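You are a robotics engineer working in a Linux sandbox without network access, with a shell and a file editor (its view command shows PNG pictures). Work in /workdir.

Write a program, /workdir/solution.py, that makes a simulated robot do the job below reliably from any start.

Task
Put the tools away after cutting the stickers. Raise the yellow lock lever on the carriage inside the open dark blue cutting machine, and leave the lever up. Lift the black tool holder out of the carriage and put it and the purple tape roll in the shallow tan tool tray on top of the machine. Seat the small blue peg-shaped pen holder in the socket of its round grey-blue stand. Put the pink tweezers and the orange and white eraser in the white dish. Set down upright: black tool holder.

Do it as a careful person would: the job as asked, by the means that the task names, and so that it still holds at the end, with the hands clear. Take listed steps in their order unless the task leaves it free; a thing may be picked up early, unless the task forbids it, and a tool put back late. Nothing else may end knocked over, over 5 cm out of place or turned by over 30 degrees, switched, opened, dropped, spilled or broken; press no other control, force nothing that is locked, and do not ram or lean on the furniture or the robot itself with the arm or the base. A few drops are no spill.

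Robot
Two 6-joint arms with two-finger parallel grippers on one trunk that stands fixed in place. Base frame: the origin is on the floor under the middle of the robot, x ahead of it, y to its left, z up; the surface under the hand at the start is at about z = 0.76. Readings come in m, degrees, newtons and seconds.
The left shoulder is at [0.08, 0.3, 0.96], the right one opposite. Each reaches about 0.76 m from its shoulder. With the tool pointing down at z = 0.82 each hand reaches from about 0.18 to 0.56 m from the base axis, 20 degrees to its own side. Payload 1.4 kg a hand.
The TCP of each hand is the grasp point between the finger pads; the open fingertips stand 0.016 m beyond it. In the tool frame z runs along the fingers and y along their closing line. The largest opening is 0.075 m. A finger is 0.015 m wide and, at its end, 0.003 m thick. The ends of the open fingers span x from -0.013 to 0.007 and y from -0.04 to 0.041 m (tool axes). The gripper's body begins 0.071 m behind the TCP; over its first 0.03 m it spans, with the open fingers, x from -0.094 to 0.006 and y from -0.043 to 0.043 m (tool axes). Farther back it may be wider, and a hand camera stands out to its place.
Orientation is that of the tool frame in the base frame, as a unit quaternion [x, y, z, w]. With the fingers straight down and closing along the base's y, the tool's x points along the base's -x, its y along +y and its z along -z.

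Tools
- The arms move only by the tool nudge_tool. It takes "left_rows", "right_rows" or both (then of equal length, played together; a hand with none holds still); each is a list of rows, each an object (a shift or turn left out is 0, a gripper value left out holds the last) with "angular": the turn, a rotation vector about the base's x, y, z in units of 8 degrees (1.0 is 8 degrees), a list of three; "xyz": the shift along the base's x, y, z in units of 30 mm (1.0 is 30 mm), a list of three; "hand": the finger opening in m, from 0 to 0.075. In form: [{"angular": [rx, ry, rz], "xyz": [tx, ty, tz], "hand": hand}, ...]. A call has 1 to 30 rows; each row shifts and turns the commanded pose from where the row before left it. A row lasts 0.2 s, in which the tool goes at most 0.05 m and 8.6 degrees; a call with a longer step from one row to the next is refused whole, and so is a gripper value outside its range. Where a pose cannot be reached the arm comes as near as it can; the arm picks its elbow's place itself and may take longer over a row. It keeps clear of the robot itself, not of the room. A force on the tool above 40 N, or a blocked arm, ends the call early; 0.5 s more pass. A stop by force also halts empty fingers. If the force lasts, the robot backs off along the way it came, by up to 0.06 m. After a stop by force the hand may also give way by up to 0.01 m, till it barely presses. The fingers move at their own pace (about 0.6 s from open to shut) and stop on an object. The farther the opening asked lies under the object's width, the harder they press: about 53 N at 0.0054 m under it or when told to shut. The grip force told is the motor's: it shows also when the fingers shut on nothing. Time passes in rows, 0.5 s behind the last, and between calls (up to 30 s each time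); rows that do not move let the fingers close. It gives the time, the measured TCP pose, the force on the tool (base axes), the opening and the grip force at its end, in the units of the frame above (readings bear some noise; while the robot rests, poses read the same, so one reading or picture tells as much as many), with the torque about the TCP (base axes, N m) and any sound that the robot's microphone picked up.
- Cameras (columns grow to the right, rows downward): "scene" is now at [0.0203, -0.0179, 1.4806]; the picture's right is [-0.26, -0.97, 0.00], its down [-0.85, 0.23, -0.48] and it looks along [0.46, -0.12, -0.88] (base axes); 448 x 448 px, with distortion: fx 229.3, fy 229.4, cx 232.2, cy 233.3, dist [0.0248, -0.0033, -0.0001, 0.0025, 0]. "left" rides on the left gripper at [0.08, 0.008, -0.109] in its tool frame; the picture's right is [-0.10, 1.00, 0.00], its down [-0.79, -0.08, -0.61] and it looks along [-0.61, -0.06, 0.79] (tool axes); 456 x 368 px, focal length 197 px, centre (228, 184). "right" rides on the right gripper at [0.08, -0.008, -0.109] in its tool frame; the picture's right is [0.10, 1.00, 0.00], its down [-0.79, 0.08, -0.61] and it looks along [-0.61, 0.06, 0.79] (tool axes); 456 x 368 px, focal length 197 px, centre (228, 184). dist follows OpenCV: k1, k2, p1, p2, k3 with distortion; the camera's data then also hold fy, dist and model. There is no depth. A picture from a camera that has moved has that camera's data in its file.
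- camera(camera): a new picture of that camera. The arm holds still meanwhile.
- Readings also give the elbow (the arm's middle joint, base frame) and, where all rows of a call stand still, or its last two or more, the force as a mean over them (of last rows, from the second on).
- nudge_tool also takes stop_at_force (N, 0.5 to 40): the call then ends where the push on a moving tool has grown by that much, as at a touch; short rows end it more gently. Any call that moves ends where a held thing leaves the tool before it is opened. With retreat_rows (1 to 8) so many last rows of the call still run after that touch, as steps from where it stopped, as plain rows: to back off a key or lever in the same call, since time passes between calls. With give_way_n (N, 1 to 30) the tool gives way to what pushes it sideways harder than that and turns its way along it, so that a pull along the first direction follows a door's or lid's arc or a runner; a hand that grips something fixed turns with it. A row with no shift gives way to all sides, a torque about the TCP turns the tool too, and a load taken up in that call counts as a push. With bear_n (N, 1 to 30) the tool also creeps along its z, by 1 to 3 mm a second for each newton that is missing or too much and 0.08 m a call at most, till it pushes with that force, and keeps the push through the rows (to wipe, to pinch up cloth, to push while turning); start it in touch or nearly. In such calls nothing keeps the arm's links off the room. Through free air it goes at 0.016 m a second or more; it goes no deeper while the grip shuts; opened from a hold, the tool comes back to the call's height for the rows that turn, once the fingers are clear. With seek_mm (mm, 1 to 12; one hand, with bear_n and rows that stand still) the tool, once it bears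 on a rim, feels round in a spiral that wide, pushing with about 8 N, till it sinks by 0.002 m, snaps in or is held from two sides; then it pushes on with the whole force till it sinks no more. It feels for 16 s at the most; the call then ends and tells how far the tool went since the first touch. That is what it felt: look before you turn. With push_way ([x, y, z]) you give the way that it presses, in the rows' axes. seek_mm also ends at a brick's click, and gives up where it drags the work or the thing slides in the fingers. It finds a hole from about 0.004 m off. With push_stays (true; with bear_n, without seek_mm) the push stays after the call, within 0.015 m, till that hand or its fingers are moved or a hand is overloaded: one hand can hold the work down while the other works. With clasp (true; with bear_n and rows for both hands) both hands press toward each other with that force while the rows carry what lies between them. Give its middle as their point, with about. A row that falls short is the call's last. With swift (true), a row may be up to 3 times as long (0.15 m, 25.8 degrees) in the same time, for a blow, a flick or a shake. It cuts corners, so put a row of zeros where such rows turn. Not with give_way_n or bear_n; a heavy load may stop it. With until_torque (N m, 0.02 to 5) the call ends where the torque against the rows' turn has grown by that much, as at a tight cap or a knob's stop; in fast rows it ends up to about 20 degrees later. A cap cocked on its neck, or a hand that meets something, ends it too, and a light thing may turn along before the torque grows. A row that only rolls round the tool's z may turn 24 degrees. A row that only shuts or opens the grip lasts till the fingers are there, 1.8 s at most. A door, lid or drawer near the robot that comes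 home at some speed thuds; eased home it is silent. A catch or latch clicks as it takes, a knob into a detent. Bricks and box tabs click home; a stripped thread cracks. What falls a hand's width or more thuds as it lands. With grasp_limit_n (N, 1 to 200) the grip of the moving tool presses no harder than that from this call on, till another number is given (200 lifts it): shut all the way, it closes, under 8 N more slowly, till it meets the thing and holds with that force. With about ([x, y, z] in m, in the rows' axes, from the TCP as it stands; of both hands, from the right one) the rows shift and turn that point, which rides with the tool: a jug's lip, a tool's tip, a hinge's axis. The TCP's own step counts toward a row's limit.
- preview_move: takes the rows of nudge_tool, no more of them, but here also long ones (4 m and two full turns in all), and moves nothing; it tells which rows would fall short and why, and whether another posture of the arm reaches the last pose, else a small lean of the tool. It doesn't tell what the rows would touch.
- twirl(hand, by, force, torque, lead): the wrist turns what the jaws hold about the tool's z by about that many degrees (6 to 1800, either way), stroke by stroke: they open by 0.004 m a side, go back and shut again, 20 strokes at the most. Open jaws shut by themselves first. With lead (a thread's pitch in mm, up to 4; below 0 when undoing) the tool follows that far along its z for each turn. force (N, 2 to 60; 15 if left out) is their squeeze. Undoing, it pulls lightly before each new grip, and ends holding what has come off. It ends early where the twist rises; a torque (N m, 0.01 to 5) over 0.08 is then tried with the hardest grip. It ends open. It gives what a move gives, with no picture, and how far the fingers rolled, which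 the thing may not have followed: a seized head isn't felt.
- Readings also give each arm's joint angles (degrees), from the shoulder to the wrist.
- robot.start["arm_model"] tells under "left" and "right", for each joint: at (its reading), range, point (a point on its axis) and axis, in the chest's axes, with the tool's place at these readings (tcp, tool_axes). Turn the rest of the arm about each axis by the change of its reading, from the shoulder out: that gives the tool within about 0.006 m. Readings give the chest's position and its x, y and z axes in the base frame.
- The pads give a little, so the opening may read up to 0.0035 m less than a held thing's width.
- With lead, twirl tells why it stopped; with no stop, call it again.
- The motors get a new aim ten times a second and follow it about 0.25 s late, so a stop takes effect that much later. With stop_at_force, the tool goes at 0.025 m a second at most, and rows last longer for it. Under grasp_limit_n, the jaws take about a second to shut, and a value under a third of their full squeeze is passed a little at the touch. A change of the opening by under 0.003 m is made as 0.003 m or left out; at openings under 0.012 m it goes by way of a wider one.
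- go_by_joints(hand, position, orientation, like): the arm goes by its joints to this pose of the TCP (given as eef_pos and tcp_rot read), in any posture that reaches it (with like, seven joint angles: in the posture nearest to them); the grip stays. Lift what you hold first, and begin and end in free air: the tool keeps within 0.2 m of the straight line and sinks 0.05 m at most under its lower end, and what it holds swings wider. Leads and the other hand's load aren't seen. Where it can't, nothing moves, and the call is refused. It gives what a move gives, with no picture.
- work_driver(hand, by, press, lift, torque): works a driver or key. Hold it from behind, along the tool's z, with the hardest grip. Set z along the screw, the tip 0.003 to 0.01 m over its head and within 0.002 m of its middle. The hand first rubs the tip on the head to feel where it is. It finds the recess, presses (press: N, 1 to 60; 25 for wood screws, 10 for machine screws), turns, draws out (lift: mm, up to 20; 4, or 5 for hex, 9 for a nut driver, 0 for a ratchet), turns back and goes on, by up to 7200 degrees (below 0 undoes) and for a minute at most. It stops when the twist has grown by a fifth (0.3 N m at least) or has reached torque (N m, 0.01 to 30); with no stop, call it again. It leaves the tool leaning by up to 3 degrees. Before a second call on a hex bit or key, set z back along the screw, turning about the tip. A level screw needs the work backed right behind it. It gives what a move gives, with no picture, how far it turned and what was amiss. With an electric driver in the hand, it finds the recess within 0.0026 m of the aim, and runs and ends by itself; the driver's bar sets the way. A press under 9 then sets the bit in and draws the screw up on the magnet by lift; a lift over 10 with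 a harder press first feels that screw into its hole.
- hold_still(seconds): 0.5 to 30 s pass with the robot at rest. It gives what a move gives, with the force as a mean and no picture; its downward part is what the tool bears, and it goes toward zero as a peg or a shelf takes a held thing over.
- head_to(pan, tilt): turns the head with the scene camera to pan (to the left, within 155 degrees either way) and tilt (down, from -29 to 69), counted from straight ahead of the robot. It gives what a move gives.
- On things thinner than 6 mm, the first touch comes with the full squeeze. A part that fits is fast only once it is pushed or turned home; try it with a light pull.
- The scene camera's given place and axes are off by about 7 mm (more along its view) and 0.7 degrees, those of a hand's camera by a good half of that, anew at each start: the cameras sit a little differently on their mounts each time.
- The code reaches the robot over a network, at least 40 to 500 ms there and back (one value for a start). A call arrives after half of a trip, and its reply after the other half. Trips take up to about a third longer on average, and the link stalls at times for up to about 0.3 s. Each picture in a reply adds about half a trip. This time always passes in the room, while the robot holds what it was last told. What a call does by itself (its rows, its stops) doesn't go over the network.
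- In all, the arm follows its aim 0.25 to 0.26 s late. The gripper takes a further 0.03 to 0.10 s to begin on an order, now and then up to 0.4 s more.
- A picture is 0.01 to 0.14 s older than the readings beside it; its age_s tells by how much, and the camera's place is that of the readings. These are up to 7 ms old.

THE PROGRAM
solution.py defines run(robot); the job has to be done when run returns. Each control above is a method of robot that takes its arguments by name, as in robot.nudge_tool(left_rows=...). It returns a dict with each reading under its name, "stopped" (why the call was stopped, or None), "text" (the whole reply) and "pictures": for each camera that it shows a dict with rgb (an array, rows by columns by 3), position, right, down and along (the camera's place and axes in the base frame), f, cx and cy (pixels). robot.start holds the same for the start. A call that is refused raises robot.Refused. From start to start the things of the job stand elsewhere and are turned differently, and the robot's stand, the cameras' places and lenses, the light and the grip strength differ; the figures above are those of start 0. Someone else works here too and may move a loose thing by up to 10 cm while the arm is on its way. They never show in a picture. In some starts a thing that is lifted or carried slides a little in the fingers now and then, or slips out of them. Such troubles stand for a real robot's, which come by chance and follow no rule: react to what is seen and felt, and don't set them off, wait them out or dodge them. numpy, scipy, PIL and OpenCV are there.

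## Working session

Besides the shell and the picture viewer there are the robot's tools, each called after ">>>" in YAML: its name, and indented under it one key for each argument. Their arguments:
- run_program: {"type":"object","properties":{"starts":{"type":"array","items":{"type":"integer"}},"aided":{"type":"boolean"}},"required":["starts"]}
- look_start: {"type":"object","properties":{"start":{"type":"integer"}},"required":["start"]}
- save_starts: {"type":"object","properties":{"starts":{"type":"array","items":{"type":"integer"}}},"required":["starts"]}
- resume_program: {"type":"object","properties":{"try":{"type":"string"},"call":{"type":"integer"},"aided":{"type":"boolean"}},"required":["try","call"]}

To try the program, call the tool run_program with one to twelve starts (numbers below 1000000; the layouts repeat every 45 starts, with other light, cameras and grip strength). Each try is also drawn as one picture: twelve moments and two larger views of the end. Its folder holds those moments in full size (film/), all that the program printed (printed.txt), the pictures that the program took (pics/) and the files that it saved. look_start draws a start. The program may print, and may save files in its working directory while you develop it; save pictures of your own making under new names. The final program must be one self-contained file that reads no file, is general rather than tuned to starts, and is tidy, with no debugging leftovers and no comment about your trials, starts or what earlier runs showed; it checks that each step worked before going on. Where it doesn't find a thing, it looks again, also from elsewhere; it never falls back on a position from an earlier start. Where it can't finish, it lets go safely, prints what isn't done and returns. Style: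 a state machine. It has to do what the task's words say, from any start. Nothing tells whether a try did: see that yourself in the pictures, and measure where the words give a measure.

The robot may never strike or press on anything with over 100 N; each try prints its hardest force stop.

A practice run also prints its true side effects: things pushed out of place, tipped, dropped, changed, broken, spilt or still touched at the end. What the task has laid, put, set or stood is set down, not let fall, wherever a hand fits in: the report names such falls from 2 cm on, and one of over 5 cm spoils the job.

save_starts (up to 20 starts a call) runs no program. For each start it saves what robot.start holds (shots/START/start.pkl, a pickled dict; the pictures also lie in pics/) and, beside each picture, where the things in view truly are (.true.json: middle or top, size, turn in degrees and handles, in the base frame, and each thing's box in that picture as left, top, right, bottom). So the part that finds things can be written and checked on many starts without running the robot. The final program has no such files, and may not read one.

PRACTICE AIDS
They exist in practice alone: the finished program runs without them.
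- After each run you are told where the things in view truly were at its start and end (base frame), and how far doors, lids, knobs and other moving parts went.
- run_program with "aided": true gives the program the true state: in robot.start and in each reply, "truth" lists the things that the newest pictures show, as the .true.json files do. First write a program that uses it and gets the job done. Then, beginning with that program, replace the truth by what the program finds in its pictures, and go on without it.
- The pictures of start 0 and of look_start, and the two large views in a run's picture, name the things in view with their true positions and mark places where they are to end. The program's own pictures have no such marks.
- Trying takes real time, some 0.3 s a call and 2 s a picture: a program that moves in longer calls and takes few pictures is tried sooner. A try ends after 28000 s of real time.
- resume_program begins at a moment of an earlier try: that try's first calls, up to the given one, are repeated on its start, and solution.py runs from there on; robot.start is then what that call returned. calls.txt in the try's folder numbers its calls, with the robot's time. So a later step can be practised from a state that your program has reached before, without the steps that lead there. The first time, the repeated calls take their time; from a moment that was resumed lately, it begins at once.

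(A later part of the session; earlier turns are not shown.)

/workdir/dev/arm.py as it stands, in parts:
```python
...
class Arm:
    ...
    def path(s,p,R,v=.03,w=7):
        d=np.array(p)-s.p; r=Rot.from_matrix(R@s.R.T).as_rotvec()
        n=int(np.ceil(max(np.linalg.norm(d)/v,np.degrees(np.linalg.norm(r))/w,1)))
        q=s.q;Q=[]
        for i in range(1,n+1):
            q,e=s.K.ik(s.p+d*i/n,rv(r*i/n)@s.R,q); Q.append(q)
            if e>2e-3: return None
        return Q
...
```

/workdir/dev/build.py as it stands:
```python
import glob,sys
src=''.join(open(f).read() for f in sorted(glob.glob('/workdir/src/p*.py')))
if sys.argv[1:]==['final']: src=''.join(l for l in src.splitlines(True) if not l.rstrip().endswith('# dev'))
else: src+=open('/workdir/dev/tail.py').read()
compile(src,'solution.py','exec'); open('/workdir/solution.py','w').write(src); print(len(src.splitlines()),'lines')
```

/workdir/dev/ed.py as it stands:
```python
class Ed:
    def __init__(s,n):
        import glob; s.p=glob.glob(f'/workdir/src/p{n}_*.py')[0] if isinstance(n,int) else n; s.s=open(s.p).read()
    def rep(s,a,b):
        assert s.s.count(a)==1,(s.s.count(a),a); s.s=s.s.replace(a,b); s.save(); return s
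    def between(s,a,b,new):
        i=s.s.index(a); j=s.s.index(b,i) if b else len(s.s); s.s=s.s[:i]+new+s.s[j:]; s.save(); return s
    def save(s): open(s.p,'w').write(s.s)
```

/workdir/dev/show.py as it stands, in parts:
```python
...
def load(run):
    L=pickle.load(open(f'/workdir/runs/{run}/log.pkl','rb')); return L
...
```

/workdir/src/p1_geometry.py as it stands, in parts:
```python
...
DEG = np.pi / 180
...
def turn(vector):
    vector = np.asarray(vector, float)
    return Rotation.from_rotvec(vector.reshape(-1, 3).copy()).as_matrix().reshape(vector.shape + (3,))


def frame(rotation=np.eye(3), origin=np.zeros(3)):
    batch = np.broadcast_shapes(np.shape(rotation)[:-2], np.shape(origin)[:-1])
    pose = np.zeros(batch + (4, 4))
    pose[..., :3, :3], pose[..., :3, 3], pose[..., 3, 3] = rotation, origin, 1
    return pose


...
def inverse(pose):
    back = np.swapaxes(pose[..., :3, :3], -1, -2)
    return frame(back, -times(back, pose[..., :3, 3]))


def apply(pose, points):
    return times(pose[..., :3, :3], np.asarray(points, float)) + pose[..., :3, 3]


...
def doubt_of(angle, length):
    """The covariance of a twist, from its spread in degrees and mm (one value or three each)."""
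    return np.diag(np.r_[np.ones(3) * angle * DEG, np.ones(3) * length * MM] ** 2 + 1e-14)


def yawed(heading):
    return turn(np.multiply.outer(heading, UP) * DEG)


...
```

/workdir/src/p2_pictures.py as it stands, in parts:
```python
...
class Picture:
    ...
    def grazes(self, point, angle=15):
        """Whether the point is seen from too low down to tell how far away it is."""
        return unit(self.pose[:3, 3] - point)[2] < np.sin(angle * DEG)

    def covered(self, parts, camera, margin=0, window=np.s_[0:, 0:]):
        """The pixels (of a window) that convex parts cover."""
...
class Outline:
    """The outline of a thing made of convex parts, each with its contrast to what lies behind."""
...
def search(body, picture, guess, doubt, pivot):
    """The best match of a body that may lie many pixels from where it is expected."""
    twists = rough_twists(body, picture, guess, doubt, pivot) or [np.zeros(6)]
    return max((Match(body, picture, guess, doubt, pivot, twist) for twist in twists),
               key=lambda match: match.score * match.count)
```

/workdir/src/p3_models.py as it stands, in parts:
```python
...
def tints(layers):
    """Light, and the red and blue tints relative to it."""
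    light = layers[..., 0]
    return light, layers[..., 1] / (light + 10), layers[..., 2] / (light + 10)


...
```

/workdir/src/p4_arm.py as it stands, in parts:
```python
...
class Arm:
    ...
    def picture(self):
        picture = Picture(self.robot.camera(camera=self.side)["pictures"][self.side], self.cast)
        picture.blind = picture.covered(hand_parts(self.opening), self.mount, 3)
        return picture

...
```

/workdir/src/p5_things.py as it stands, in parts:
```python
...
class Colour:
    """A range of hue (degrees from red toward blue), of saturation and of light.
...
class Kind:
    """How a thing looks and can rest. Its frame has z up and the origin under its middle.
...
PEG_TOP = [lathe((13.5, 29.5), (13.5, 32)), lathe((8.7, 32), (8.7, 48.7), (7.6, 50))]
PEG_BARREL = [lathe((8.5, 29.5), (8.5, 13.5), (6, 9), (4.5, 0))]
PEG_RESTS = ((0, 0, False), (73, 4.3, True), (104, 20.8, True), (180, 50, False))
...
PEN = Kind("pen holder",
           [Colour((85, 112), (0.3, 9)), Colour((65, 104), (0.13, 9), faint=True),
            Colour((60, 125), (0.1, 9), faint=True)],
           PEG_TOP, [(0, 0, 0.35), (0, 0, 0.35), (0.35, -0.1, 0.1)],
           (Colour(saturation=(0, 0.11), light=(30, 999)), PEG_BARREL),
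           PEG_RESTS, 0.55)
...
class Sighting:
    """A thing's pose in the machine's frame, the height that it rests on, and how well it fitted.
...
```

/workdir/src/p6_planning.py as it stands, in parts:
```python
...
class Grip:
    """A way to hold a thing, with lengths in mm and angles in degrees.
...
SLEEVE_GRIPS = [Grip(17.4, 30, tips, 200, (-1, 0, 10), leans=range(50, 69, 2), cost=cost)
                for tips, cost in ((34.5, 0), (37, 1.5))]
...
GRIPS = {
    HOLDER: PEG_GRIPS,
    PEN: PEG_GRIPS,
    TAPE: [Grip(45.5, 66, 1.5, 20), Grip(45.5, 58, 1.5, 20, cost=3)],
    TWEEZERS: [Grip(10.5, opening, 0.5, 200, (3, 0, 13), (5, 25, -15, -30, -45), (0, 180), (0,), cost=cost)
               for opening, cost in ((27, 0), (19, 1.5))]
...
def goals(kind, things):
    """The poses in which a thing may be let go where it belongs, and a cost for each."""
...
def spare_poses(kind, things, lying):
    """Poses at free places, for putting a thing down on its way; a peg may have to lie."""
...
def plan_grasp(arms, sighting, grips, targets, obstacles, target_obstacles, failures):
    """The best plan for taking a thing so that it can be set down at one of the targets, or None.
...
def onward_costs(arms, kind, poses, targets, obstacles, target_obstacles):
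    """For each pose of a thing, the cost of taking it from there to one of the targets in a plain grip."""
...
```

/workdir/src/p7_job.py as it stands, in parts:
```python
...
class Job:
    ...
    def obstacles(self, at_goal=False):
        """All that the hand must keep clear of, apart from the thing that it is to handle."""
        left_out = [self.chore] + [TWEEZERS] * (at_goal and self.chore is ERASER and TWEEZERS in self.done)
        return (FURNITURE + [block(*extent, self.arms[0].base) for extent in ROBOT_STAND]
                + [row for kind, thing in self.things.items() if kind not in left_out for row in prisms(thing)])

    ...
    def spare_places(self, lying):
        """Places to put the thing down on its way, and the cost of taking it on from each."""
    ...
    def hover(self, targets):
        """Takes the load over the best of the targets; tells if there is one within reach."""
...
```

```bash
cd /workdir && cp src_bak8/p5_things.py src/ && cat > /tmp/e1.py <<'EOF'
import sys; sys.path.insert(0,'dev')
from ed import Ed
e=Ed(5)
e.rep('PEG_RESTS = ((0, 0, False), (75, 5.4, True), (104, 20.8, True))','PEG_RESTS = ((0, 0, False), (73, 4.3, True), (104, 20.8, True), (180, 50, False))')
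e.between('PEN = Kind("pen holder",','TAPE = Kind','''PEN = PenKind("pen holder",
              [Colour((85, 112), (0.3, 9)), Colour((65, 104), (0.13, 9), faint=True),
               Colour((60, 125), (0.1, 9), faint=True)],
              PEG_TOP, [(0, 0, 0.35), (0, 0, 0.35), (0.35, -0.1, 0.1)],
              (Colour(saturation=(0, 0.11), light=(30, 999)), PEG_BARREL), PEG_RESTS, 0.55)
''')
e.rep('''    def match(self, pose, picture, camera, doubt):
        """The pose refined until the thing's outline lies on the picture's, and the share of it found."""
        middle = apply(pose, self.middle)
        outline = Outline([apply(pose, part) for part in self.parts[:len(self.contrasts)]], self.contrasts)
        match = search(outline, picture, camera, doubt, middle)
        return camera @ inverse(match.camera) @ pose, match.score * (match.count >= 14)
''','''    def outline(self, pose):
        return Outline([apply(pose, part) for part in self.parts[:len(self.contrasts)]], self.contrasts)

    def match(self, pose, picture, camera, doubt):
        """The pose refined until the thing's outline lies on the picture's, and the share of it found."""
        match = search(self.outline(pose), picture, camera, doubt, apply(pose, self.middle))
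        return camera @ inverse(match.camera) @ pose, match.score * (match.count >= 14)


class PenKind(Kind):
    """A blue head on a grey barrel. Its rests are alike in outline, so they are told apart by the blue area."""

    def outline(self, pose):
        parts = PEG_TOP if is_upright(pose) else self.parts  # Upright, the barrel is in the collar's shadow.
        return Outline([apply(pose, part) for part in parts], self.contrasts)

    def match(self, pose, picture, camera, doubt):
        pose, share = super().match(pose, picture, camera, doubt)
        view = inverse(pose) @ camera
        near = picture.covered(self.parts, view, 5) & ~picture.blind
        blue = near & (tints(cv2.GaussianBlur(picture.layers, (0, 0), 0.6))[2] > 0.25)
        drawn = near & picture.covered(PEG_TOP, view)
        if view[2, 3] < PEG_TOP[0][:, 2].min():
            drawn &= ~picture.covered(PEG_BARREL, view)
        overlap = (drawn & blue).sum() / max((drawn | blue).sum(), 1)
        return pose, (share > 0.7) * (0.4 + 0.6 * overlap + 0.03 * is_upright(pose))
''')
e.rep("        self.upright = pose[2, 2] > 0.9\n","        self.upright = is_upright(pose)\n")
e.rep('''        low = picture.grazes(self.middle, 26 if self.exact else 15)
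        doubt = doubt_of((0, 0, 3 * has_heading), (0.7, 6, 2.4) if low else (6, 6, 1 if picture.sure else 5))
''','''        doubt = doubt_of((0, 0, 3 * has_heading),
                         (0.7 if self.upright else 0.1, 6, 2.4) if self.seen_low(picture) else (6, 6, 1 if picture.sure else 5))
''')
e.rep('''    def refined(self, picture):''','''    def seen_low(self, picture):
        """Whether the picture is taken from too low down to tell the thing's distance better than it is known."""
        return picture.grazes(self.middle, (26 if self.upright else 38) if self.exact else 15)

    def refined(self, picture):''')
e=Ed(1)
e.rep('''def aim(heading, lean):''','''def is_upright(pose):
    return pose[2, 2] > 0.9


def aim(heading, lean):''')
EOF
python /tmp/e1.py; cd dev; export OMP_NUM_THREADS=1; (SET=upright python t73.py > /tmp/u.txt &) ; sleep 1; python t73.py; cat /tmp/u.txt
```

```text
95s none 1 wrong rest 5 exact 134
 el 0 20 n 8 wrong 2 exact 3 along 14.2 sd 11.0 side sd 1.6
 el 20 30 n 11 wrong 0 exact 10 along 4.6 sd 4.1 side sd 1.9
 el 30 45 n 15 wrong 0 exact 14 along 1.2 sd 1.1 side sd 0.8
 el 45 91 n 114 wrong 2 exact 107 along 0.6 sd 1.4 side sd 1.2
 wrong: 4(73>104,el10) 11(73>104,el16) 21(104>73,el81) 104(104>nan,el-1) 136(174>73,el47)
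 far: 3(13.1,el17) 12(37.5,el9) 25(4.3,el85) 28(4.5,el87) 31(4.4,el52) 47(5.8,el18) 75(9.7,el22) 86(-1.0,el80) 103(9.5,el12) 109(8.6,el27) 111(11.0,el26) 113(9.9,el27) 114(14.2,el15) 128(-0.7,el82) 129(-3.1,el79) 135(4.7,el20)
31s none 0 wrong rest 0 exact 55
 el 0 20 n 1 wrong 0 exact 0 along -4.0 sd 0.0 side sd 0.0
 el 20 30 n 4 wrong 0 exact 4 along -3.7 sd 0.4 side sd 1.2
 el 30 45 n 12 wrong 0 exact 12 along -0.7 sd 1.0 side sd 0.6
 el 45 91 n 39 wrong 0 exact 39 along 0.3 sd 0.4 side sd 0.4
 wrong: 
 far: 25(-4.1,el26) 27(-4.1,el21) 37(-4.0,el19)
```

```bash
cd /workdir && python - <<'EOF'
import glob,re
from collections import Counter
n=Counter(); rows=[]
for f in sorted(glob.glob('runs/02[0-9]_start*/out.txt')):
    chore=state=None
    for l in open(f):
        m=re.search(r'== (\w+) (.*)',l)
        if m: state,chore=m[1],m[2]
        if 'SLIDE' in l and chore in('pen holder','black tool holder'): rows.append((f.split('/')[1],state,chore[:5],re.sub(' +',' ',l.split('tilt')[1].strip())))
print(len(glob.glob('runs/02[0-9]_start*/out.txt')),len(rows))
for r in rows: print(*r)
EOF
grep -h "SETBACK" runs/02[2-9]_start*/out.txt | sed 's/^ *[0-9]* *[0-9]* //' | cut -c1-90 | sort | uniq -c | sort -rn | head -30
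```

```text
35 11
021_start12 set_down black [11.1 -2.9 -8.1 -0.8] w 16.1
021_start12 set_down black [ 3.2 -2.5 -7.2 0.7] w 16.1
025_start32 extract black [ 77.1 -10.8 26.7 30.5] w 0.0
025_start32 grasp pen h [-7.6 -0.7 5.8 -2.5] w 16.6
025_start33 carry black [195.5 76.9 -16.2 75.6] w 0.0
025_start33 carry black [ -2. -3. -0.9 149.1] w 14.5
025_start34 grasp pen h [-21. 2.1 41.3 0.2] w 0.0
025_start35 carry pen h [31.6 0.4 82.8 -1.1] w 0.0
025_start36 carry black [34.8 -2.4 26.4 -0.3] w 0.0
025_start37 carry pen h [12.3 -1.1 43.9 -0.4] w 0.0
029_start38 carry pen h [ 1.7 -0.1 -2.3 3.7] w 16.4
     13 SETBACK there is no way to take the black tool holder
      9 SETBACK the left arm was stopped: dropped
      8 SETBACK there is no way to take the pen holder
      7 SETBACK someone has moved the tape roll
      6 SETBACK there is no way to take the tape roll
      5 SETBACK row 1 steps farther than a row can; nothing moved
      4 SETBACK the right arm was stopped: dropped
      2 SETBACK the fingers did not get the black tool holder
      2 SETBACK the black tool holder can't be found
      2 SETBACK someone has moved the tweezers
      2 SETBACK not all is in the tray
      1 SETBACK the tweezers has been moved
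      1 SETBACK the tweezers can't be found
      1 SETBACK the right arm was stopped: stopped in row 6 (right hand): the held thing left the 
      1 SETBACK the pen holder has been moved
      1 SETBACK the lock lever is not yet at its stop
      1 SETBACK the left arm was stopped: stopped in row 28 (left hand): the force on the tool pas
      1 SETBACK the fingers did not get the tweezers
      1 SETBACK the fingers did not get the pen holder
      1 SETBACK someone has moved the eraser
```

```bash
cd /workdir && python - <<'EOF'
import glob,re,numpy as np
from collections import defaultdict
R=defaultdict(list)
fs=sorted(glob.glob('runs/0[123]*_start*/out.txt'))
for f in fs:
    chore=state=None
    for l in open(f):
        m=re.search(r'== (\w+) (.*)',l)
        if m: state,chore=m[1],m[2]
        m=re.search(r'load err \[(.*?)\] tilt est ([\d.]+) true (\d+)',l)
        if m and state in('seat','set_down','carry'): R[chore].append((f.split('/')[1],state,*map(float,m[1].split()),float(m[2]),float(m[3])))
print(len(fs))
for k,r in R.items():
    a=np.array([x[2:] for x in r]); print(k,len(r),'sd',a[:,:3].std(0).round(1),'mean',a[:,:3].mean(0).round(1),'tilt diff sd %.1f'%np.std(a[:,3]-a[:,4]))
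    if 'holder' in k:
        for x in r:
            if np.linalg.norm(x[2:5])>5 or abs(x[5]-x[6])>5: print('   ',*x)
EOF
```

```text
73
black tool holder 120 sd [1.8 1.2 2. ] mean [ 0.3  1.1 -0.3] tilt diff sd 19.1
    017_start12 carry 4.4 1.9 2.8 1.0 6.0
    017_start12 set_down 6.2 1.0 3.0 0.6 7.0
    018_start18 carry -0.5 3.0 -4.2 0.9 1.0
    018_start19 carry 1.7 2.4 4.1 0.2 1.0
    018_start20 set_down -2.8 2.9 -4.4 0.3 1.0
    020_start22 carry 1.7 2.6 6.0 0.1 1.0
    021_start12 carry 6.3 3.4 5.0 0.6 1.0
    021_start12 set_down 7.4 2.1 2.4 0.4 0.0
    024_start12 carry 5.7 2.6 3.5 0.5 2.0
    024_start12 set_down 6.3 3.3 2.7 0.4 1.0
    025_start33 carry 0.2 3.0 -1.0 0.8 150.0
    025_start33 set_down -0.4 1.1 -0.4 0.5 150.0
tape roll 63 sd [2.6 1.6 1.3] mean [ 2.  -1.4  0.2] tilt diff sd 0.6
pen holder 225 sd [1.6 1.3 1.5] mean [-1.   0.1 -0.6] tilt diff sd 1.0
    015_start2 carry -2.8 -2.4 -4.4 0.6 1.0
    015_start25 carry -5.8 0.9 -2.3 0.2 7.0
    015_start25 seat -3.8 1.9 0.7 0.3 9.0
    017_start12 carry -4.2 0.7 -4.8 0.5 0.0
    017_start12 seat -4.0 1.6 -3.8 1.5 1.0
    018_start17 carry -4.8 3.9 -1.6 0.5 2.0
    018_start17 seat -4.6 3.7 -1.6 0.3 3.0
    021_start12 carry -3.5 -0.5 -3.9 0.6 1.0
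    025_start32 carry -9.1 -0.4 -4.6 4.4 3.0
    025_start32 seat -7.7 0.5 -3.8 0.2 3.0
    031_start1 carry -4.2 -4.0 -0.6 0.2 1.0
    031_start1 carry -5.1 1.5 -0.5 0.8 2.0
    031_start1 seat -6.2 1.1 -0.3 0.3 2.0
    031_start25 carry -2.4 3.0 -4.0 0.3 2.0
    031_start25 carry -3.6 2.1 -3.1 1.1 3.0
tweezers 73 sd [3.7 2.7 1.9] mean [ 1.4 -2.6  2.2] tilt diff sd 17.4
eraser 68 sd [3.  3.3 2.1] mean [1.8 0.  0.3] tilt diff sd 1.6
```

```bash
cd /workdir && cat > /tmp/e1.py <<'EOF'
import sys; sys.path.insert(0,'dev')
from ed import Ed
e=Ed(5)
e.rep('''        doubt = doubt_of((0, 0, 3 * has_heading),
                         (0.7 if self.upright else 0.1, 6, 2.4) if self.seen_low(picture) else (6, 6, 1 if picture.sure else 5))
''','''        shifts = (0.7 if self.upright else 0.1, 6, 2.4) if self.seen_low(picture) else (6, 6, 1 if picture.sure else 5)
        doubt = doubt_of((0, 0, 3 * has_heading), shifts)
''')
e=Ed(7)
e.rep('''        if not (followed and known.exact and followed.score > 0.85):
''','''        if not (followed and known.exact and (followed.score > 0.85 if known.upright else known.seen_low(picture))):
''')
e.rep('''        return plan_grasp(self.arms, self.things[kind], GRIPS[kind], goals(kind, self.things),
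                          self.obstacles(), self.obstacles(True), self.failures[kind])
''','''        thing = self.things[kind]
        grips = SLEEVE_GRIPS if thing.in_sleeve else GRIPS[kind] if thing.upright else TOPPLED_GRIPS
        return plan_grasp(self.arms, thing, grips, goals(kind, self.things),
                          self.obstacles(), self.obstacles(True), self.failures[kind])
''')
e=Ed(6)
e.rep("product(arms, SLEEVE_GRIPS if sighting.in_sleeve else grips)","product(arms, grips)")
e.rep('''PEG_GRIPS = [Grip(17.4, opening, 36, 200, leans=range(-40, 78, 3), cost=cost) for opening, cost in ((40, 0), (29, 2))]
''','''PEG_GRIPS, TOPPLED_GRIPS = ([Grip(17.4, opening, tips, 200, leans=range(-40, 78, 3), cost=cost)
                             for opening, cost in ((40, 0), (29, 2))] for tips in (36, 38))
''')
EOF
python /tmp/e1.py; cat dev/sim.py
```

```text
"""Kinematic dry run of the job with ideal sight. usage: sim.py mode starts...  (mode: 0 plain, 1 things moved, 2 dropped anywhere)"""
from t12 import *
import core,io,contextlib,copy as _c
G_=core.__dict__
def simulate(s,mode,verbose=False):
    rng=np.random.default_rng(s*7+mode); A,th=world(s%45); B=A[0].base; S=pickle.load(open(f'/workdir/shots/{s%45}/start.pkl','rb'))
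    class R:
        class Refused(Exception): pass
        start=S
        def head_to(s,**k): pass
        def camera(s,**k): return dict(pictures=dict(scene=S['pictures']['scene']))
    if s%45==34: th[TWEEZERS]=Sighting(TWEEZERS,frame(yawed(84),[-.351,-.179,.76]),.76,1)
    for k,p in ((TAPE,(-.2,.35)),(PEN,(-.25,.25)),(TWEEZERS,(-.3,-.15)),(ERASER,(-.3,-.3)),(DISH,(-.18,-.38))): th.setdefault(k,Sighting(k,frame(origin=[*p,.76]),.76,1))
    def free(k,p,r): return -.36<p[0] and (p[0]<-.203-r or abs(p[1])>.267+r) and all(apart(p,o.middle)>r+(.065 if o.kind is DISH else .05) for o in th.values() if o.kind is not k)
    def shove(k,lie):
        for _ in range(200):
            p=th[k].middle+yawed(rng.uniform(0,360))@[rng.uniform(.03,.1),0,0]
            if free(k,p,.065 if k in(DISH,TWEEZERS) else .035):
                P=frame(yawed(rng.uniform(0,360) if k in(TWEEZERS,ERASER) or lie else 0),[*p[:2],.76])
                th[k]=Sighting(k,P@frame(turn([0,73*DEG,0]),[-.024,0,.0043]) if lie else P,.76,1); return
    if mode==3:
        shove(PEN,True); th[PEN]=Sighting(PEN,frame(yawed(heading_of(th[PEN].pose)),[*th[PEN].middle[:2],.76])@frame(turn([0,105*DEG,0]),[-.024,0,.0215]),.76,1) if s%3 else th[PEN]
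    elif mode==4:
        for _ in range(200):
            p=th[PEN].middle+yawed(rng.uniform(0,360))@[rng.uniform(.04,.1),0,0]
            if -.36<p[0] and (p[0]<-.233 or abs(p[1])>.259+.038*(p[0]>-.1)) and all(apart(p,o.middle)>.03+o.kind.radius*.8 for o in th.values() if o.kind not in(PEN,TAPE)): break
        T=rng.choice([76,104]); hd=rng.uniform(-180,180); th[PEN]=Sighting(PEN,frame(yawed(hd),[*p[:2],.76])@frame(turn([0,T*DEG,0]),[-.024,0,.006 if T<90 else .0205]),.76,1); th.pop(TAPE); th.pop(HOLDER); note='%s hd %.0f T%d'%(np.round(p[:2]*1e3),hd,T)
    elif mode:
        for k in (TAPE,PEN,TWEEZERS,ERASER,STAND,DISH): shove(k,k is PEN and (mode==2 or not th[k].upright))
    job=Job(R()); job.done|={LEVER,HOLDER,TAPE,TWEEZERS,ERASER} if mode>=3 else set(); log=[]; worst={}
    G_['trace']=lambda *a: log.append(' '.join(map(str,a)))
    G_['lever_angle']=lambda p,c: 75*any('sweep' in l for l in log)
    def setup(arm):
        true=rng.normal(size=21)*np.sqrt(np.diag(arm.doubt))*np.r_[np.ones(12),.3,.3,.5,np.zeros(6)]
        def follow(path,learn=True):
            if job.chore is LEVER and not learn: log.append('sweep'); arm.clicks+=1
            if job.located:
                keep=arm.errors; arm.errors=true; P=arm.as_true(np.array(path))[0]; arm.errors=keep
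                obs=FURNITURE+[block(*b,B) for b in ROBOT_STAND]+[p for o in th.values() if o.kind is not job.chore and not(o.kind is TWEEZERS and job.chore is ERASER) for p in prisms(o)]
                g=gaps(P,hand_spheres(arm,arm.opening),obs); key=[l for l in log if l.startswith('==')][-1]
                worst[key]=min(worst.get(key,1),g[:,8:].min()+.009*('grasp' in key or 'down' in key or 'aside' in key))
            arm.angles=arm.command=np.array(path)[-1]
        def look():
            arm.errors=true+rng.normal(size=21)*np.r_[np.full(6,.1*DEG),np.zeros(15)]; arm.oriented=True; return types.SimpleNamespace(pose=arm.pose@arm.mount,hand=True)
        def fingers(o,f=0):
            arm.opening=job.plan.load.grip.width if o==0 and job.chore is not LEVER and job.plan else o
        arm.follow,arm.look,arm.fingers,arm.relax,arm.calibrate_camera=follow,look,fingers,lambda:0,lambda:True
    for a in job.arms: setup(a)
    if mode>=3: job.things.update({k:th[k] for k in (PEN,STAND,DISH,TWEEZERS,ERASER)}); job.things.pop(HOLDER)
    def place(p):
        for a in job.arms: a.base=B
        x,y,_=apply(inverse(B),[-.15,0,0]); job.direction,job.located=np.arctan2(y,x)/DEG,True; return True
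    def notice(k,p): job.things[k]=th[k]; return True
    lay=job.lay_down; dropped=[]
    def lay_down(b):
        lay(b); th[job.chore]=job.things[job.chore]; log.append('laid %s %s z%.0f'%(job.chore.name[:4],desc(job.release),th[job.chore].middle[2]*1e3))
    hover=job.hover; drag=job.drag
    def drag2():
        n=drag(); th[job.chore]=job.things[job.chore]; log.append('laid '+log[[i for i,l in enumerate(log) if l.startswith('drag')][-1]]); return n
    job.drag=drag2
    def hover2(t):
        if mode==2 and job.chore is HOLDER and not dropped:
            dropped.append(1); job.arm.opening=0; p=[(-.04,rng.uniform(-.03,.05),.792),(rng.uniform(-.18,-.09),rng.uniform(-.1,.2),COVER_TOP),(.074,rng.uniform(.03,.17),TRAY_FLOOR),(-.26,rng.uniform(-.1,0),.76)][s%4]
            th[HOLDER]=Sighting(HOLDER,frame(yawed(rng.uniform(0,360)),p)@frame(turn([0,73*DEG,0]),[-.024,0,.0043]),p[2],1); log.append('laid DROP %s hd %.0f'%(np.round(np.array(p)*1e3),heading_of(th[HOLDER].pose)))
        return hover(t)
    job.place_head_camera,job.notice,job.lay_down,job.hover=place,notice,lay_down,hover2; job.find_carriage=lambda:job.arm.look()
    job.is_placed=lambda k,p: [l for l in log if l.startswith('==')][-1].startswith('== check')
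    t0=time.time()
    with contextlib.redirect_stdout(io.StringIO()): job.run()
    if verbose: print('\n'.join(log))
    bad=Counter(l[8:] for l in log if l.startswith('SETBACK') and 'no longer' not in l)
    out=[l[5:] if l.startswith('laid') else l[5]+l[l.rindex(' '):] for l in log if l.startswith(('laid','plan','poke'))]
    print(s,note if mode==4 else '','OK' if len(job.done)==6 else 'FAIL','%.0fs'%(time.time()-t0),' '.join(out) if verbose or os.environ.get('V') else [o for o in out if 'DROP' in o] or '',dict(bad) or '',{k[3:]:round(v*1e3) for k,v in worst.items() if v<-.003} or '','aside %d'%sum('== put_aside' in l for l in log),'stretch %.0f'%max([0]+[max(map(float,l.split('[')[1].strip(']').split()[:3])) for l in log if 'stretch' in l]),flush=True)
import os
for s in sys.argv[2:]: simulate(int(s.rstrip('v')),int(sys.argv[1]),s.endswith('v'))
```

```bash
cd /workdir && python - <<'EOF'
import sys; sys.path.insert(0,'dev')
from ed import Ed
e=Ed('/workdir/dev/sim.py')
e.rep("elif mode==4:","elif mode in(4,5):")
e.rep("T=rng.choice([76,104]); hd=rng.uniform(-180,180); th[PEN]=Sighting(PEN,frame(yawed(hd),[*p[:2],.76])@frame(turn([0,T*DEG,0]),[-.024,0,.006 if T<90 else .0205]),.76,1)","T=rng.choice([73,104]) if mode==4 else 180; hd=rng.uniform(-180,180); th[PEN]=Sighting(PEN,frame(yawed(hd),[*p[:2],.76])@frame(turn([0,T*DEG,0]),[-.024*(T<180),0,{73:.0043,104:.0208,180:.05}[T]]),.76,1)")
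e.rep("note if mode==4","note if mode>=4")
EOF
export OMP_NUM_THREADS=1; (V=1 timeout 560 python dev/sim.py 5 0 1 2 3 4 12 20 25 34 > /tmp/a.txt 2>&1 &); V=1 timeout 560 python dev/sim.py 4 0 1 2 3 4 12 20 25 34 38 2>&1 | cut -c1-200; sleep 20; cut -c1-200 /tmp/a.txt
```

```text
0 [-194.  272.] hd -44 T73 OK 8s l 3:-44/27 pen  -80/26 z772 l 2:-77/-23/r10 pen  -30/50 z789   aside 1 stretch 0
1 [-125.  392.] hd -170 T104 OK 7s l 4:10/39 pen  -40/8 z772 l 2:-40/42 pen  70/-31 z789   aside 1 stretch 0
2 [-247.  308.] hd -150 T104 OK 10s r 4:30/39 pen  -20/8 z772 r 2:-20/33 pen  -120/-40 z789   aside 1 stretch 0
3 [-309.  275.] hd -48 T73 OK 2s l 2:-45/-20/r10 pen  -19/53 z789   aside 0 stretch 0
4 [-297.  324.] hd -64 T73 OK 2s l 2:-61/-23/r10 pen  -30/50 z789   aside 0 stretch 0
12 [-291.  230.] hd 68 T104 OK 9s l 5:70/-9/r-10 pen  -59/22 z772 l 2:-57/-23/r10 pen  -19/50 z789   aside 1 stretch 0
20 [-198.  299.] hd -154 T73 OK 2s l 2:26/42 pen  89/-31 z789   aside 0 stretch 0
25 [-175.  274.] hd -129 T104 OK 6s l 4:49/19/r-10 pen  19/-12 z772 l 2:20/39 pen  89/-34 z789   aside 1 stretch 0
34 [-142.  378.] hd -135 T73 OK 1s l 4:45/39 pen  89/-34 z789   aside 0 stretch 0
38 [-337.  233.] hd -83 T104 OK 8s l 4:-83/-4 pen  -59/26 z772 l 2:-57/-23/r10 pen  -19/50 z789   aside 1 stretch 0
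0 [-295.  274.] hd -161 T180 FAIL 32s  {'there is no way to take the pen holder': 8}  aside 0 stretch 0
1 [-174.  438.] hd -112 T180 OK 8s l 11:128/-40 pen  40/66 z772 l 2:37/-23/r-10 pen  -30/50 z789   aside 1 stretch 0
2 [-263.  305.] hd -81 T180 OK 9s r 10:-101/-40 pen  19/66 z772 l 3:14/-20/r-19 pen  -69/53 z789   aside 1 stretch 0
3 [-255.  275.] hd 113 T180 OK 7s l 9:113/-40 pen  40/66 z772 l 2:37/-23/r-10 pen  -19/50 z789   aside 1 stretch 0
4 [-291.  231.] hd 32 T180 OK 8s l 13:-128/-45 pen  40/61 z772 l 2:37/-23/r-10 pen  -30/50 z789   aside 1 stretch 0
12 [-318.  110.] hd 14 T180 OK 8s l 10:24/70 pen  59/-36 z772 l 2:60/42 pen  89/-31 z789   aside 1 stretch 0
```

```bash
cd /workdir && pkill -f sim.py; python - <<'EOF'
import sys; sys.path.insert(0,'dev')
from ed import Ed
e=Ed(6)
e.rep('''def spare_poses(kind, things, lying):
    """Poses at free places, for putting a thing down on its way; a peg may have to lie."""
''','''def spare_poses(kind, things, lying):
    """Poses at free places, for putting a thing down on its way; a peg may have to lie, one on its head by degrees."""
''')
e.rep("        tilt, height, _ = kind.rests[1]\n","        tilt, height, _ = kind.rests[2 if things[kind].pose[2, 2] < -0.9 else 1]\n")
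e=Ed(7)
e.rep('''        return poses, onward_costs(self.arms, kind, poses, goals(kind, self.things),
                                   self.obstacles(), self.obstacles(True))
''','''        costs = onward_costs(self.arms, kind, poses, goals(kind, self.things), self.obstacles(), self.obstacles(True))
        return poses, np.minimum(costs, 50)
''')
e.rep('''        poses, costs = self.spare_places(self.arm.load.grip.loose)
        if not self.hover((poses, np.minimum(costs, 50))):
''','''        if not self.hover(self.spare_places(self.arm.load.grip.loose)):
''')
EOF
export OMP_NUM_THREADS=1; (V=1 timeout 400 python dev/sim.py 5 12 20 25 34 38 > /tmp/a.txt 2>&1 &); V=1 timeout 400 python dev/sim.py 5 0 1 2 3 4 2>&1 | cut -c1-220; sleep 30; cut -c1-220 /tmp/a.txt
```

```text
0 [-295.  274.] hd -161 T180 OK 19s l 15:39/-35 pen  40/41 z775 l 4:42/-4/r-10 pen  -80/26 z772 l 2:-77/-23/r10 pen  -30/50 z789   aside 2 stretch 0
1 [-174.  438.] hd -112 T180 OK 13s l 11:-22/50 pen  40/-26 z775 l 4:40/24 pen  -40/-6 z772 l 2:-40/42 pen  70/-31 z789   aside 2 stretch 0
2 [-263.  305.] hd -81 T180 OK 9s r 13:9/55 pen  40/-21 z775 r 8:40/64 pen  -120/-40 z789   aside 1 stretch 0
3 [-255.  275.] hd 113 T180 OK 14s l 11:-37/50 pen  40/-26 z775 l 4:40/39 pen  -40/8 z772 l 2:-40/39 pen  80/-34 z789   aside 2 stretch 0
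4 [-291.  231.] hd 32 T180 OK 18s l 14:52/-30 pen  40/46 z775 l 4:40/-14 pen  -80/16 z772 l 2:-77/-23/r10 pen  -30/50 z789   aside 2 stretch 0
12 [-318.  110.] hd 14 T180 OK 17s l 11:4/55 pen  40/-21 z775 l 4:40/24 pen  -20/-6 z772 l 2:-20/42 pen  89/-31 z789   aside 2 stretch 0
20 [-196.  341.] hd -85 T180 OK 14s l 12:-25/50 pen  40/-26 z775 l 4:40/39 pen  -40/8 z772 l 2:-40/42 pen  89/-31 z789   aside 2 stretch 0
25 [-292.  248.] hd 19 T180 OK 12s l 11:-51/45 pen  -20/-30 z775 l 3:-20/24 pen  19/-6 z772 l 2:20/42 pen  80/-31 z789   aside 2 stretch 0
34 [-312.  347.] hd 117 T180 OK 11s l 11:-13/50 pen  0/-26 z775 l 4:-0/19 pen  -20/-12 z772 l 2:-20/39 pen  89/-34 z789   aside 2 stretch 0
38 [-312.  142.] hd -111 T180 OK 14s l 12:-71/45 pen  -40/-30 z775 l 4:-40/24 pen  -40/-6 z772 l 2:-40/42 pen  70/-31 z789   aside 2 stretch 0
```

```bash
cd /workdir && echo '{"drill":["pen holder",4,7]}' > dev/faults.json && python dev/build.py && awk 'length>120' src/*.py | head
```

```text
2165 lines
        trace("  look", self.side, picture.sure, "%.2f" % self.last_match.score, self.last_match.count, fmt(before, self.pose))  # dev
        if not (best and merit(best) > (0.5 if known else kind.least)): trace("  not seen", kind.name, best and "%.2f %s" % (best.score, best.middle * 1e3))  # dev
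```

>>> run_program:
  starts: [25,34,7,20]
  aided: true

```text
start 25: the program ran to its end; ended at 889 s after 432 calls; force stops 0; side effects: none; picture: runs/032_start25/film.png
truly, at the start (base frame, m): washi tape middle [0.117, 0.67, 0.767], turned -44.0 degrees; holder lock lever middle [0.553, 0.547, 0.84], turned to 0.0 degrees (shut 0.0, open 75.0); contour holder middle [0.544, 0.558, 0.829], turned -45.0 degrees; pen holder middle [0.193, 0.596, 0.785], turned 50.0 degrees; holder stand top [0.311, 0.453, 0.764], turned -45.0 degrees; craft tweezers middle [0.485, 0.152, 0.761], turned 89.0 degrees; sorting dish middle [0.69, 0.156, 0.781], turned -42.0 degrees; eraser middle [0.656, 0.008, 0.766], turned -102.0 degrees; plotter front cover middle [0.457, 0.457, 0.783], turned to 119.6 degrees (shut 0.0, open 120.0); holder stand middle [0.311, 0.453, 0.775], turned -45.0 degrees; tweezer leg middle [0.485, 0.145, 0.765], turned to -0.0 degrees (shut 0.0, open 3.0); plotter carriage middle [0.56, 0.573, 0.837], slid to 0.09 (shut -0.052, open 0.252); feed key middle [0.65, 0.511, 0.91], slid to -0.0 (shut 0.0, open 0.002); start key middle [0.68, 0.481, 0.91], slid to -0.0 (shut 0.0, open 0.002); home key middle [0.71, 0.452, 0.91], slid to -0.0 (shut 0.0, open 0.002); craft plotter middle [0.574, 0.574, 0.829], turned -45.0 degrees
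truly, at the end (base frame, m): washi tape middle [0.114, 0.668, 0.767], turned -35.0 degrees; plotter tool tray top [0.532, 0.674, 0.886], turned -45.0 degrees; contour holder middle [0.544, 0.558, 0.829], turned -45.0 degrees; pen holder middle [0.317, 0.448, 0.789], turned -115.0 degrees; holder stand top [0.318, 0.448, 0.764], turned -38.0 degrees; sorting dish middle [0.69, 0.156, 0.781], turned -42.0 degrees; eraser middle [0.656, 0.008, 0.766], turned -102.0 degrees; holder stand middle [0.318, 0.448, 0.775], turned -38.0 degrees
truly, parts that move: holder lock lever turns from 0 (shut) to 75 (open) degrees: 0 at the start, 0 to 0 on the way, 0 at the end; plotter front cover turns from 0 (shut) to 120 (open) degrees: 119.6 at the start, 119.6 to 119.6 on the way, 119.6 at the end; tweezer leg turns from 0 (shut) to 3 (open) degrees: -0 at the start, -0 to -0 on the way, -0 at the end; plotter carriage slides from -52 (shut) to 252 (open) mm: 90 at the start, 90 to 90 on the way, 90 at the end; feed key slides from 0 (shut) to 2 (open) mm: -0 at the start, -0 to -0 on the way, -0 at the end; start key slides from 0 (shut) to 2 (open) mm: -0 at the start, -0 to -0 on the way, -0 at the end; home key slides from 0 (shut) to 2 (open) mm: -0 at the start, -0 to -0 on the way, -0 at the end; plotter control panel turns from 12 (shut) to 62 (open) degrees: 12 at the start, 12 to 12 on the way, 12 at the end
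Setback: someone has moved the pen holder
Setback: the fingers did not get the pen holder
Setback: the left arm was stopped: stopped in row 5 (left hand): the held thing left the tool; the commanded pose is now the measured one

start 34: the program ran to its end; ended at 979 s after 459 calls; force stops 0; side effects: none; picture: runs/032_start34/film.png
truly, at the start (base frame, m): washi tape middle [0.397, 0.551, 0.767], turned 11.0 degrees; plotter tool tray top [0.603, 0.25, 0.886], turned -90.0 degrees; contour holder middle [0.529, 0.16, 0.829], turned -90.0 degrees; pen holder middle [0.308, 0.48, 0.785], turned 101.0 degrees; holder stand top [0.29, 0.25, 0.764], turned -90.0 degrees; sorting dish middle [0.307, -0.137, 0.781], turned -165.0 degrees; eraser middle [0.232, -0.255, 0.766], turned -31.0 degrees; notebook cover middle [0.562, -0.308, 0.772], turned to -0.0 degrees (shut 0.0, open 180.0); flowered notebook middle [0.562, -0.308, 0.765], turned -104.0 degrees; small parcel middle [0.52, -0.57, 0.78], turned -85.0 degrees; data lead connector middle [0.507, 0.714, 0.764], turned 117.0 degrees; home key middle [0.571, -0.032, 0.91], slid to -0.0 (shut 0.0, open 0.002); data lead middle [0.585, 0.619, 0.763]; holder stand middle [0.29, 0.25, 0.775], turned -90.0 degrees; data lead connector middle [0.585, 0.708, 0.764], turned 134.0 degrees; plotter control panel middle [0.603, 0.024, 0.911], turned to 12.0 degrees (shut 12.0, open 62.0)
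truly, at the end (base frame, m): washi tape middle [0.397, 0.551, 0.767], turned 11.0 degrees; plotter tool tray top [0.603, 0.25, 0.886], turned -90.0 degrees; holder lock lever middle [0.528, 0.146, 0.84], turned to 0.0 degrees (shut 0.0, open 75.0); contour holder middle [0.529, 0.16, 0.829], turned -90.0 degrees; pen holder middle [0.289, 0.267, 0.789], turned -114.0 degrees; holder stand top [0.289, 0.267, 0.764], turned -86.0 degrees; craft tweezers middle [0.178, -0.029, 0.761], turned 84.0 degrees; sorting dish middle [0.307, -0.137, 0.781], turned -165.0 degrees; eraser middle [0.232, -0.255, 0.766], turned -31.0 degrees; small parcel middle [0.52, -0.57, 0.78], turned -85.0 degrees; holder stand middle [0.289, 0.267, 0.775], turned -86.0 degrees
truly, parts that move: notebook cover turns from 0 (shut) to 180 (open) degrees: -0 at the start, -0 to -0 on the way, -0 at the end; home key slides from 0 (shut) to 2 (open) mm: -0 at the start, -0 to -0 on the way, -0 at the end; plotter control panel turns from 12 (shut) to 62 (open) degrees: 12 at the start, 12 to 12 on the way, 12 at the end; plotter carriage slides from -52 (shut) to 252 (open) mm: 90 at the start, 90 to 90 on the way, 90 at the end; plotter front cover turns from 0 (shut) to 120 (open) degrees: 119.6 at the start, 119.6 to 119.6 on the way, 119.6 at the end; power key slides from 0 (shut) to 2 (open) mm: -0 at the start, -0 to -0 on the way, -0 at the end; feed key slides from 0 (shut) to 2 (open) mm: -0 at the start, -0 to -0 on the way, -0 at the end; holder lock lever turns from 0 (shut) to 75 (open) degrees: 0 at the start, 0 to 0 on the way, 0 at the end
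Setback: the left arm was stopped: stopped in row 14 (left hand): the held thing left the tool; the commanded pose is now the measured one
Setback: someone has moved the pen holder
Setback: the fingers did not get the pen holder
Setback: someone has moved the pen holder
Setback: someone has moved the pen holder

start 7: the program ran to its end; ended at 612 s after 259 calls; force stops 0; side effects: none; picture: runs/032_start7/film.png
truly, at the start (base frame, m): washi tape middle [0.464, 0.474, 0.767], turned 81.0 degrees; plotter tool tray top [0.753, 0.15, 0.886], turned -90.0 degrees; holder lock lever middle [0.678, 0.046, 0.84], turned to 0.0 degrees (shut 0.0, open 75.0); contour holder middle [0.679, 0.06, 0.829], turned -90.0 degrees; pen holder middle [0.438, 0.232, 0.785], turned 30.0 degrees; holder stand top [0.44, 0.15, 0.764], turned -90.0 degrees; craft tweezers middle [0.441, -0.046, 0.761], turned -93.0 degrees; sorting dish middle [0.495, -0.294, 0.781], turned 115.0 degrees; eraser middle [0.359, -0.19, 0.766], turned -161.0 degrees; holder stand middle [0.44, 0.15, 0.775], turned -90.0 degrees; tweezer leg middle [0.441, -0.039, 0.765], turned to -0.0 degrees (shut 0.0, open 3.0); plotter front cover middle [0.546, 0.05, 0.783], turned to 119.6 degrees (shut 0.0, open 120.0); notebook cover middle [0.712, -0.408, 0.772], turned to -0.0 degrees (shut 0.0, open 180.0); flowered notebook middle [0.712, -0.408, 0.765], turned -104.0 degrees; start key middle [0.721, -0.09, 0.91], slid to -0.0 (shut 0.0, open 0.002); plotter carriage middle [0.701, 0.059, 0.837], slid to 0.09 (shut -0.052, open 0.252)
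truly, at the end (base frame, m): washi tape middle [0.464, 0.474, 0.767], turned 81.0 degrees; plotter tool tray top [0.753, 0.15, 0.886], turned -90.0 degrees; contour holder middle [0.679, 0.06, 0.829], turned -90.0 degrees; pen holder middle [0.44, 0.148, 0.789], turned 135.0 degrees; holder stand top [0.439, 0.149, 0.764], turned -83.0 degrees; craft tweezers middle [0.441, -0.046, 0.761], turned -93.0 degrees; sorting dish middle [0.495, -0.294, 0.781], turned 115.0 degrees; eraser middle [0.359, -0.19, 0.766], turned -161.0 degrees
truly, parts that move: holder lock lever turns from 0 (shut) to 75 (open) degrees: 0 at the start, 0 to 0 on the way, 0 at the end; tweezer leg turns from 0 (shut) to 3 (open) degrees: -0 at the start, -0 to -0 on the way, -0 at the end; plotter front cover turns from 0 (shut) to 120 (open) degrees: 119.6 at the start, 119.6 to 119.6 on the way, 119.6 at the end; notebook cover turns from 0 (shut) to 180 (open) degrees: -0 at the start, -0 to -0 on the way, -0 at the end; start key slides from 0 (shut) to 2 (open) mm: -0 at the start, -0 to -0 on the way, -0 at the end; plotter carriage slides from -52 (shut) to 252 (open) mm: 90 at the start, 90 to 90 on the way, 90 at the end; feed key slides from 0 (shut) to 2 (open) mm: -0 at the start, -0 to -0 on the way, -0 at the end; home key slides from 0 (shut) to 2 (open) mm: -0 at the start, -0 to -0 on the way, -0 at the end

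start 20: the program ran to its end; ended at 712 s after 309 calls; force stops 0; side effects: none; picture: runs/032_start20/film.png
truly, at the start (base frame, m): washi tape middle [0.432, 0.42, 0.767], turned -72.0 degrees; plotter tool tray top [0.803, 0.15, 0.886], turned -90.0 degrees; holder lock lever middle [0.728, 0.046, 0.84], turned to 0.0 degrees (shut 0.0, open 75.0); contour holder middle [0.729, 0.06, 0.829], turned -90.0 degrees; pen holder middle [0.545, 0.306, 0.785], turned -159.0 degrees; holder stand top [0.49, 0.15, 0.764], turned -90.0 degrees; craft tweezers middle [0.417, -0.184, 0.761], turned 141.0 degrees; sorting dish middle [0.563, -0.393, 0.781], turned -64.0 degrees; eraser middle [0.434, -0.342, 0.766], turned -129.0 degrees; tweezer leg middle [0.423, -0.189, 0.765], turned to -0.0 degrees (shut 0.0, open 3.0); notebook cover middle [0.762, -0.408, 0.772], turned to -0.0 degrees (shut 0.0, open 180.0); flowered notebook middle [0.762, -0.408, 0.765], turned -104.0 degrees; home key middle [0.771, -0.132, 0.91], slid to -0.0 (shut 0.0, open 0.002); plotter front cover middle [0.596, 0.05, 0.783], turned to 119.6 degrees (shut 0.0, open 120.0); holder stand middle [0.49, 0.15, 0.775], turned -90.0 degrees
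truly, at the end (base frame, m): washi tape middle [0.431, 0.422, 0.767], turned -75.0 degrees; plotter tool tray top [0.803, 0.15, 0.886], turned -90.0 degrees; holder lock lever middle [0.728, 0.046, 0.84], turned to 0.0 degrees (shut 0.0, open 75.0); contour holder middle [0.729, 0.06, 0.829], turned -90.0 degrees; pen holder middle [0.484, 0.155, 0.789], turned 97.0 degrees; holder stand top [0.484, 0.154, 0.764], turned -88.0 degrees; craft tweezers middle [0.417, -0.184, 0.761], turned 141.0 degrees; sorting dish middle [0.563, -0.393, 0.781], turned -64.0 degrees; eraser middle [0.434, -0.342, 0.766], turned -129.0 degrees
truly, parts that move: holder lock lever turns from 0 (shut) to 75 (open) degrees: 0 at the start, 0 to 0 on the way, 0 at the end; tweezer leg turns from 0 (shut) to 3 (open) degrees: -0 at the start, -0 to -0 on the way, -0 at the end; notebook cover turns from 0 (shut) to 180 (open) degrees: -0 at the start, -0 to -0 on the way, -0 at the end; home key slides from 0 (shut) to 2 (open) mm: -0 at the start, -0 to -0 on the way, -0 at the end; plotter front cover turns from 0 (shut) to 120 (open) degrees: 119.6 at the start, 119.6 to 119.6 on the way, 119.6 at the end; start key slides from 0 (shut) to 2 (open) mm: -0 at the start, -0 to -0 on the way, -0 at the end; plotter carriage slides from -52 (shut) to 252 (open) mm: 90 at the start, 90 to 90 on the way, 90 at the end; plotter control panel turns from 12 (shut) to 62 (open) degrees: 12 at the start, 12 to 12 on the way, 12 at the end
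```

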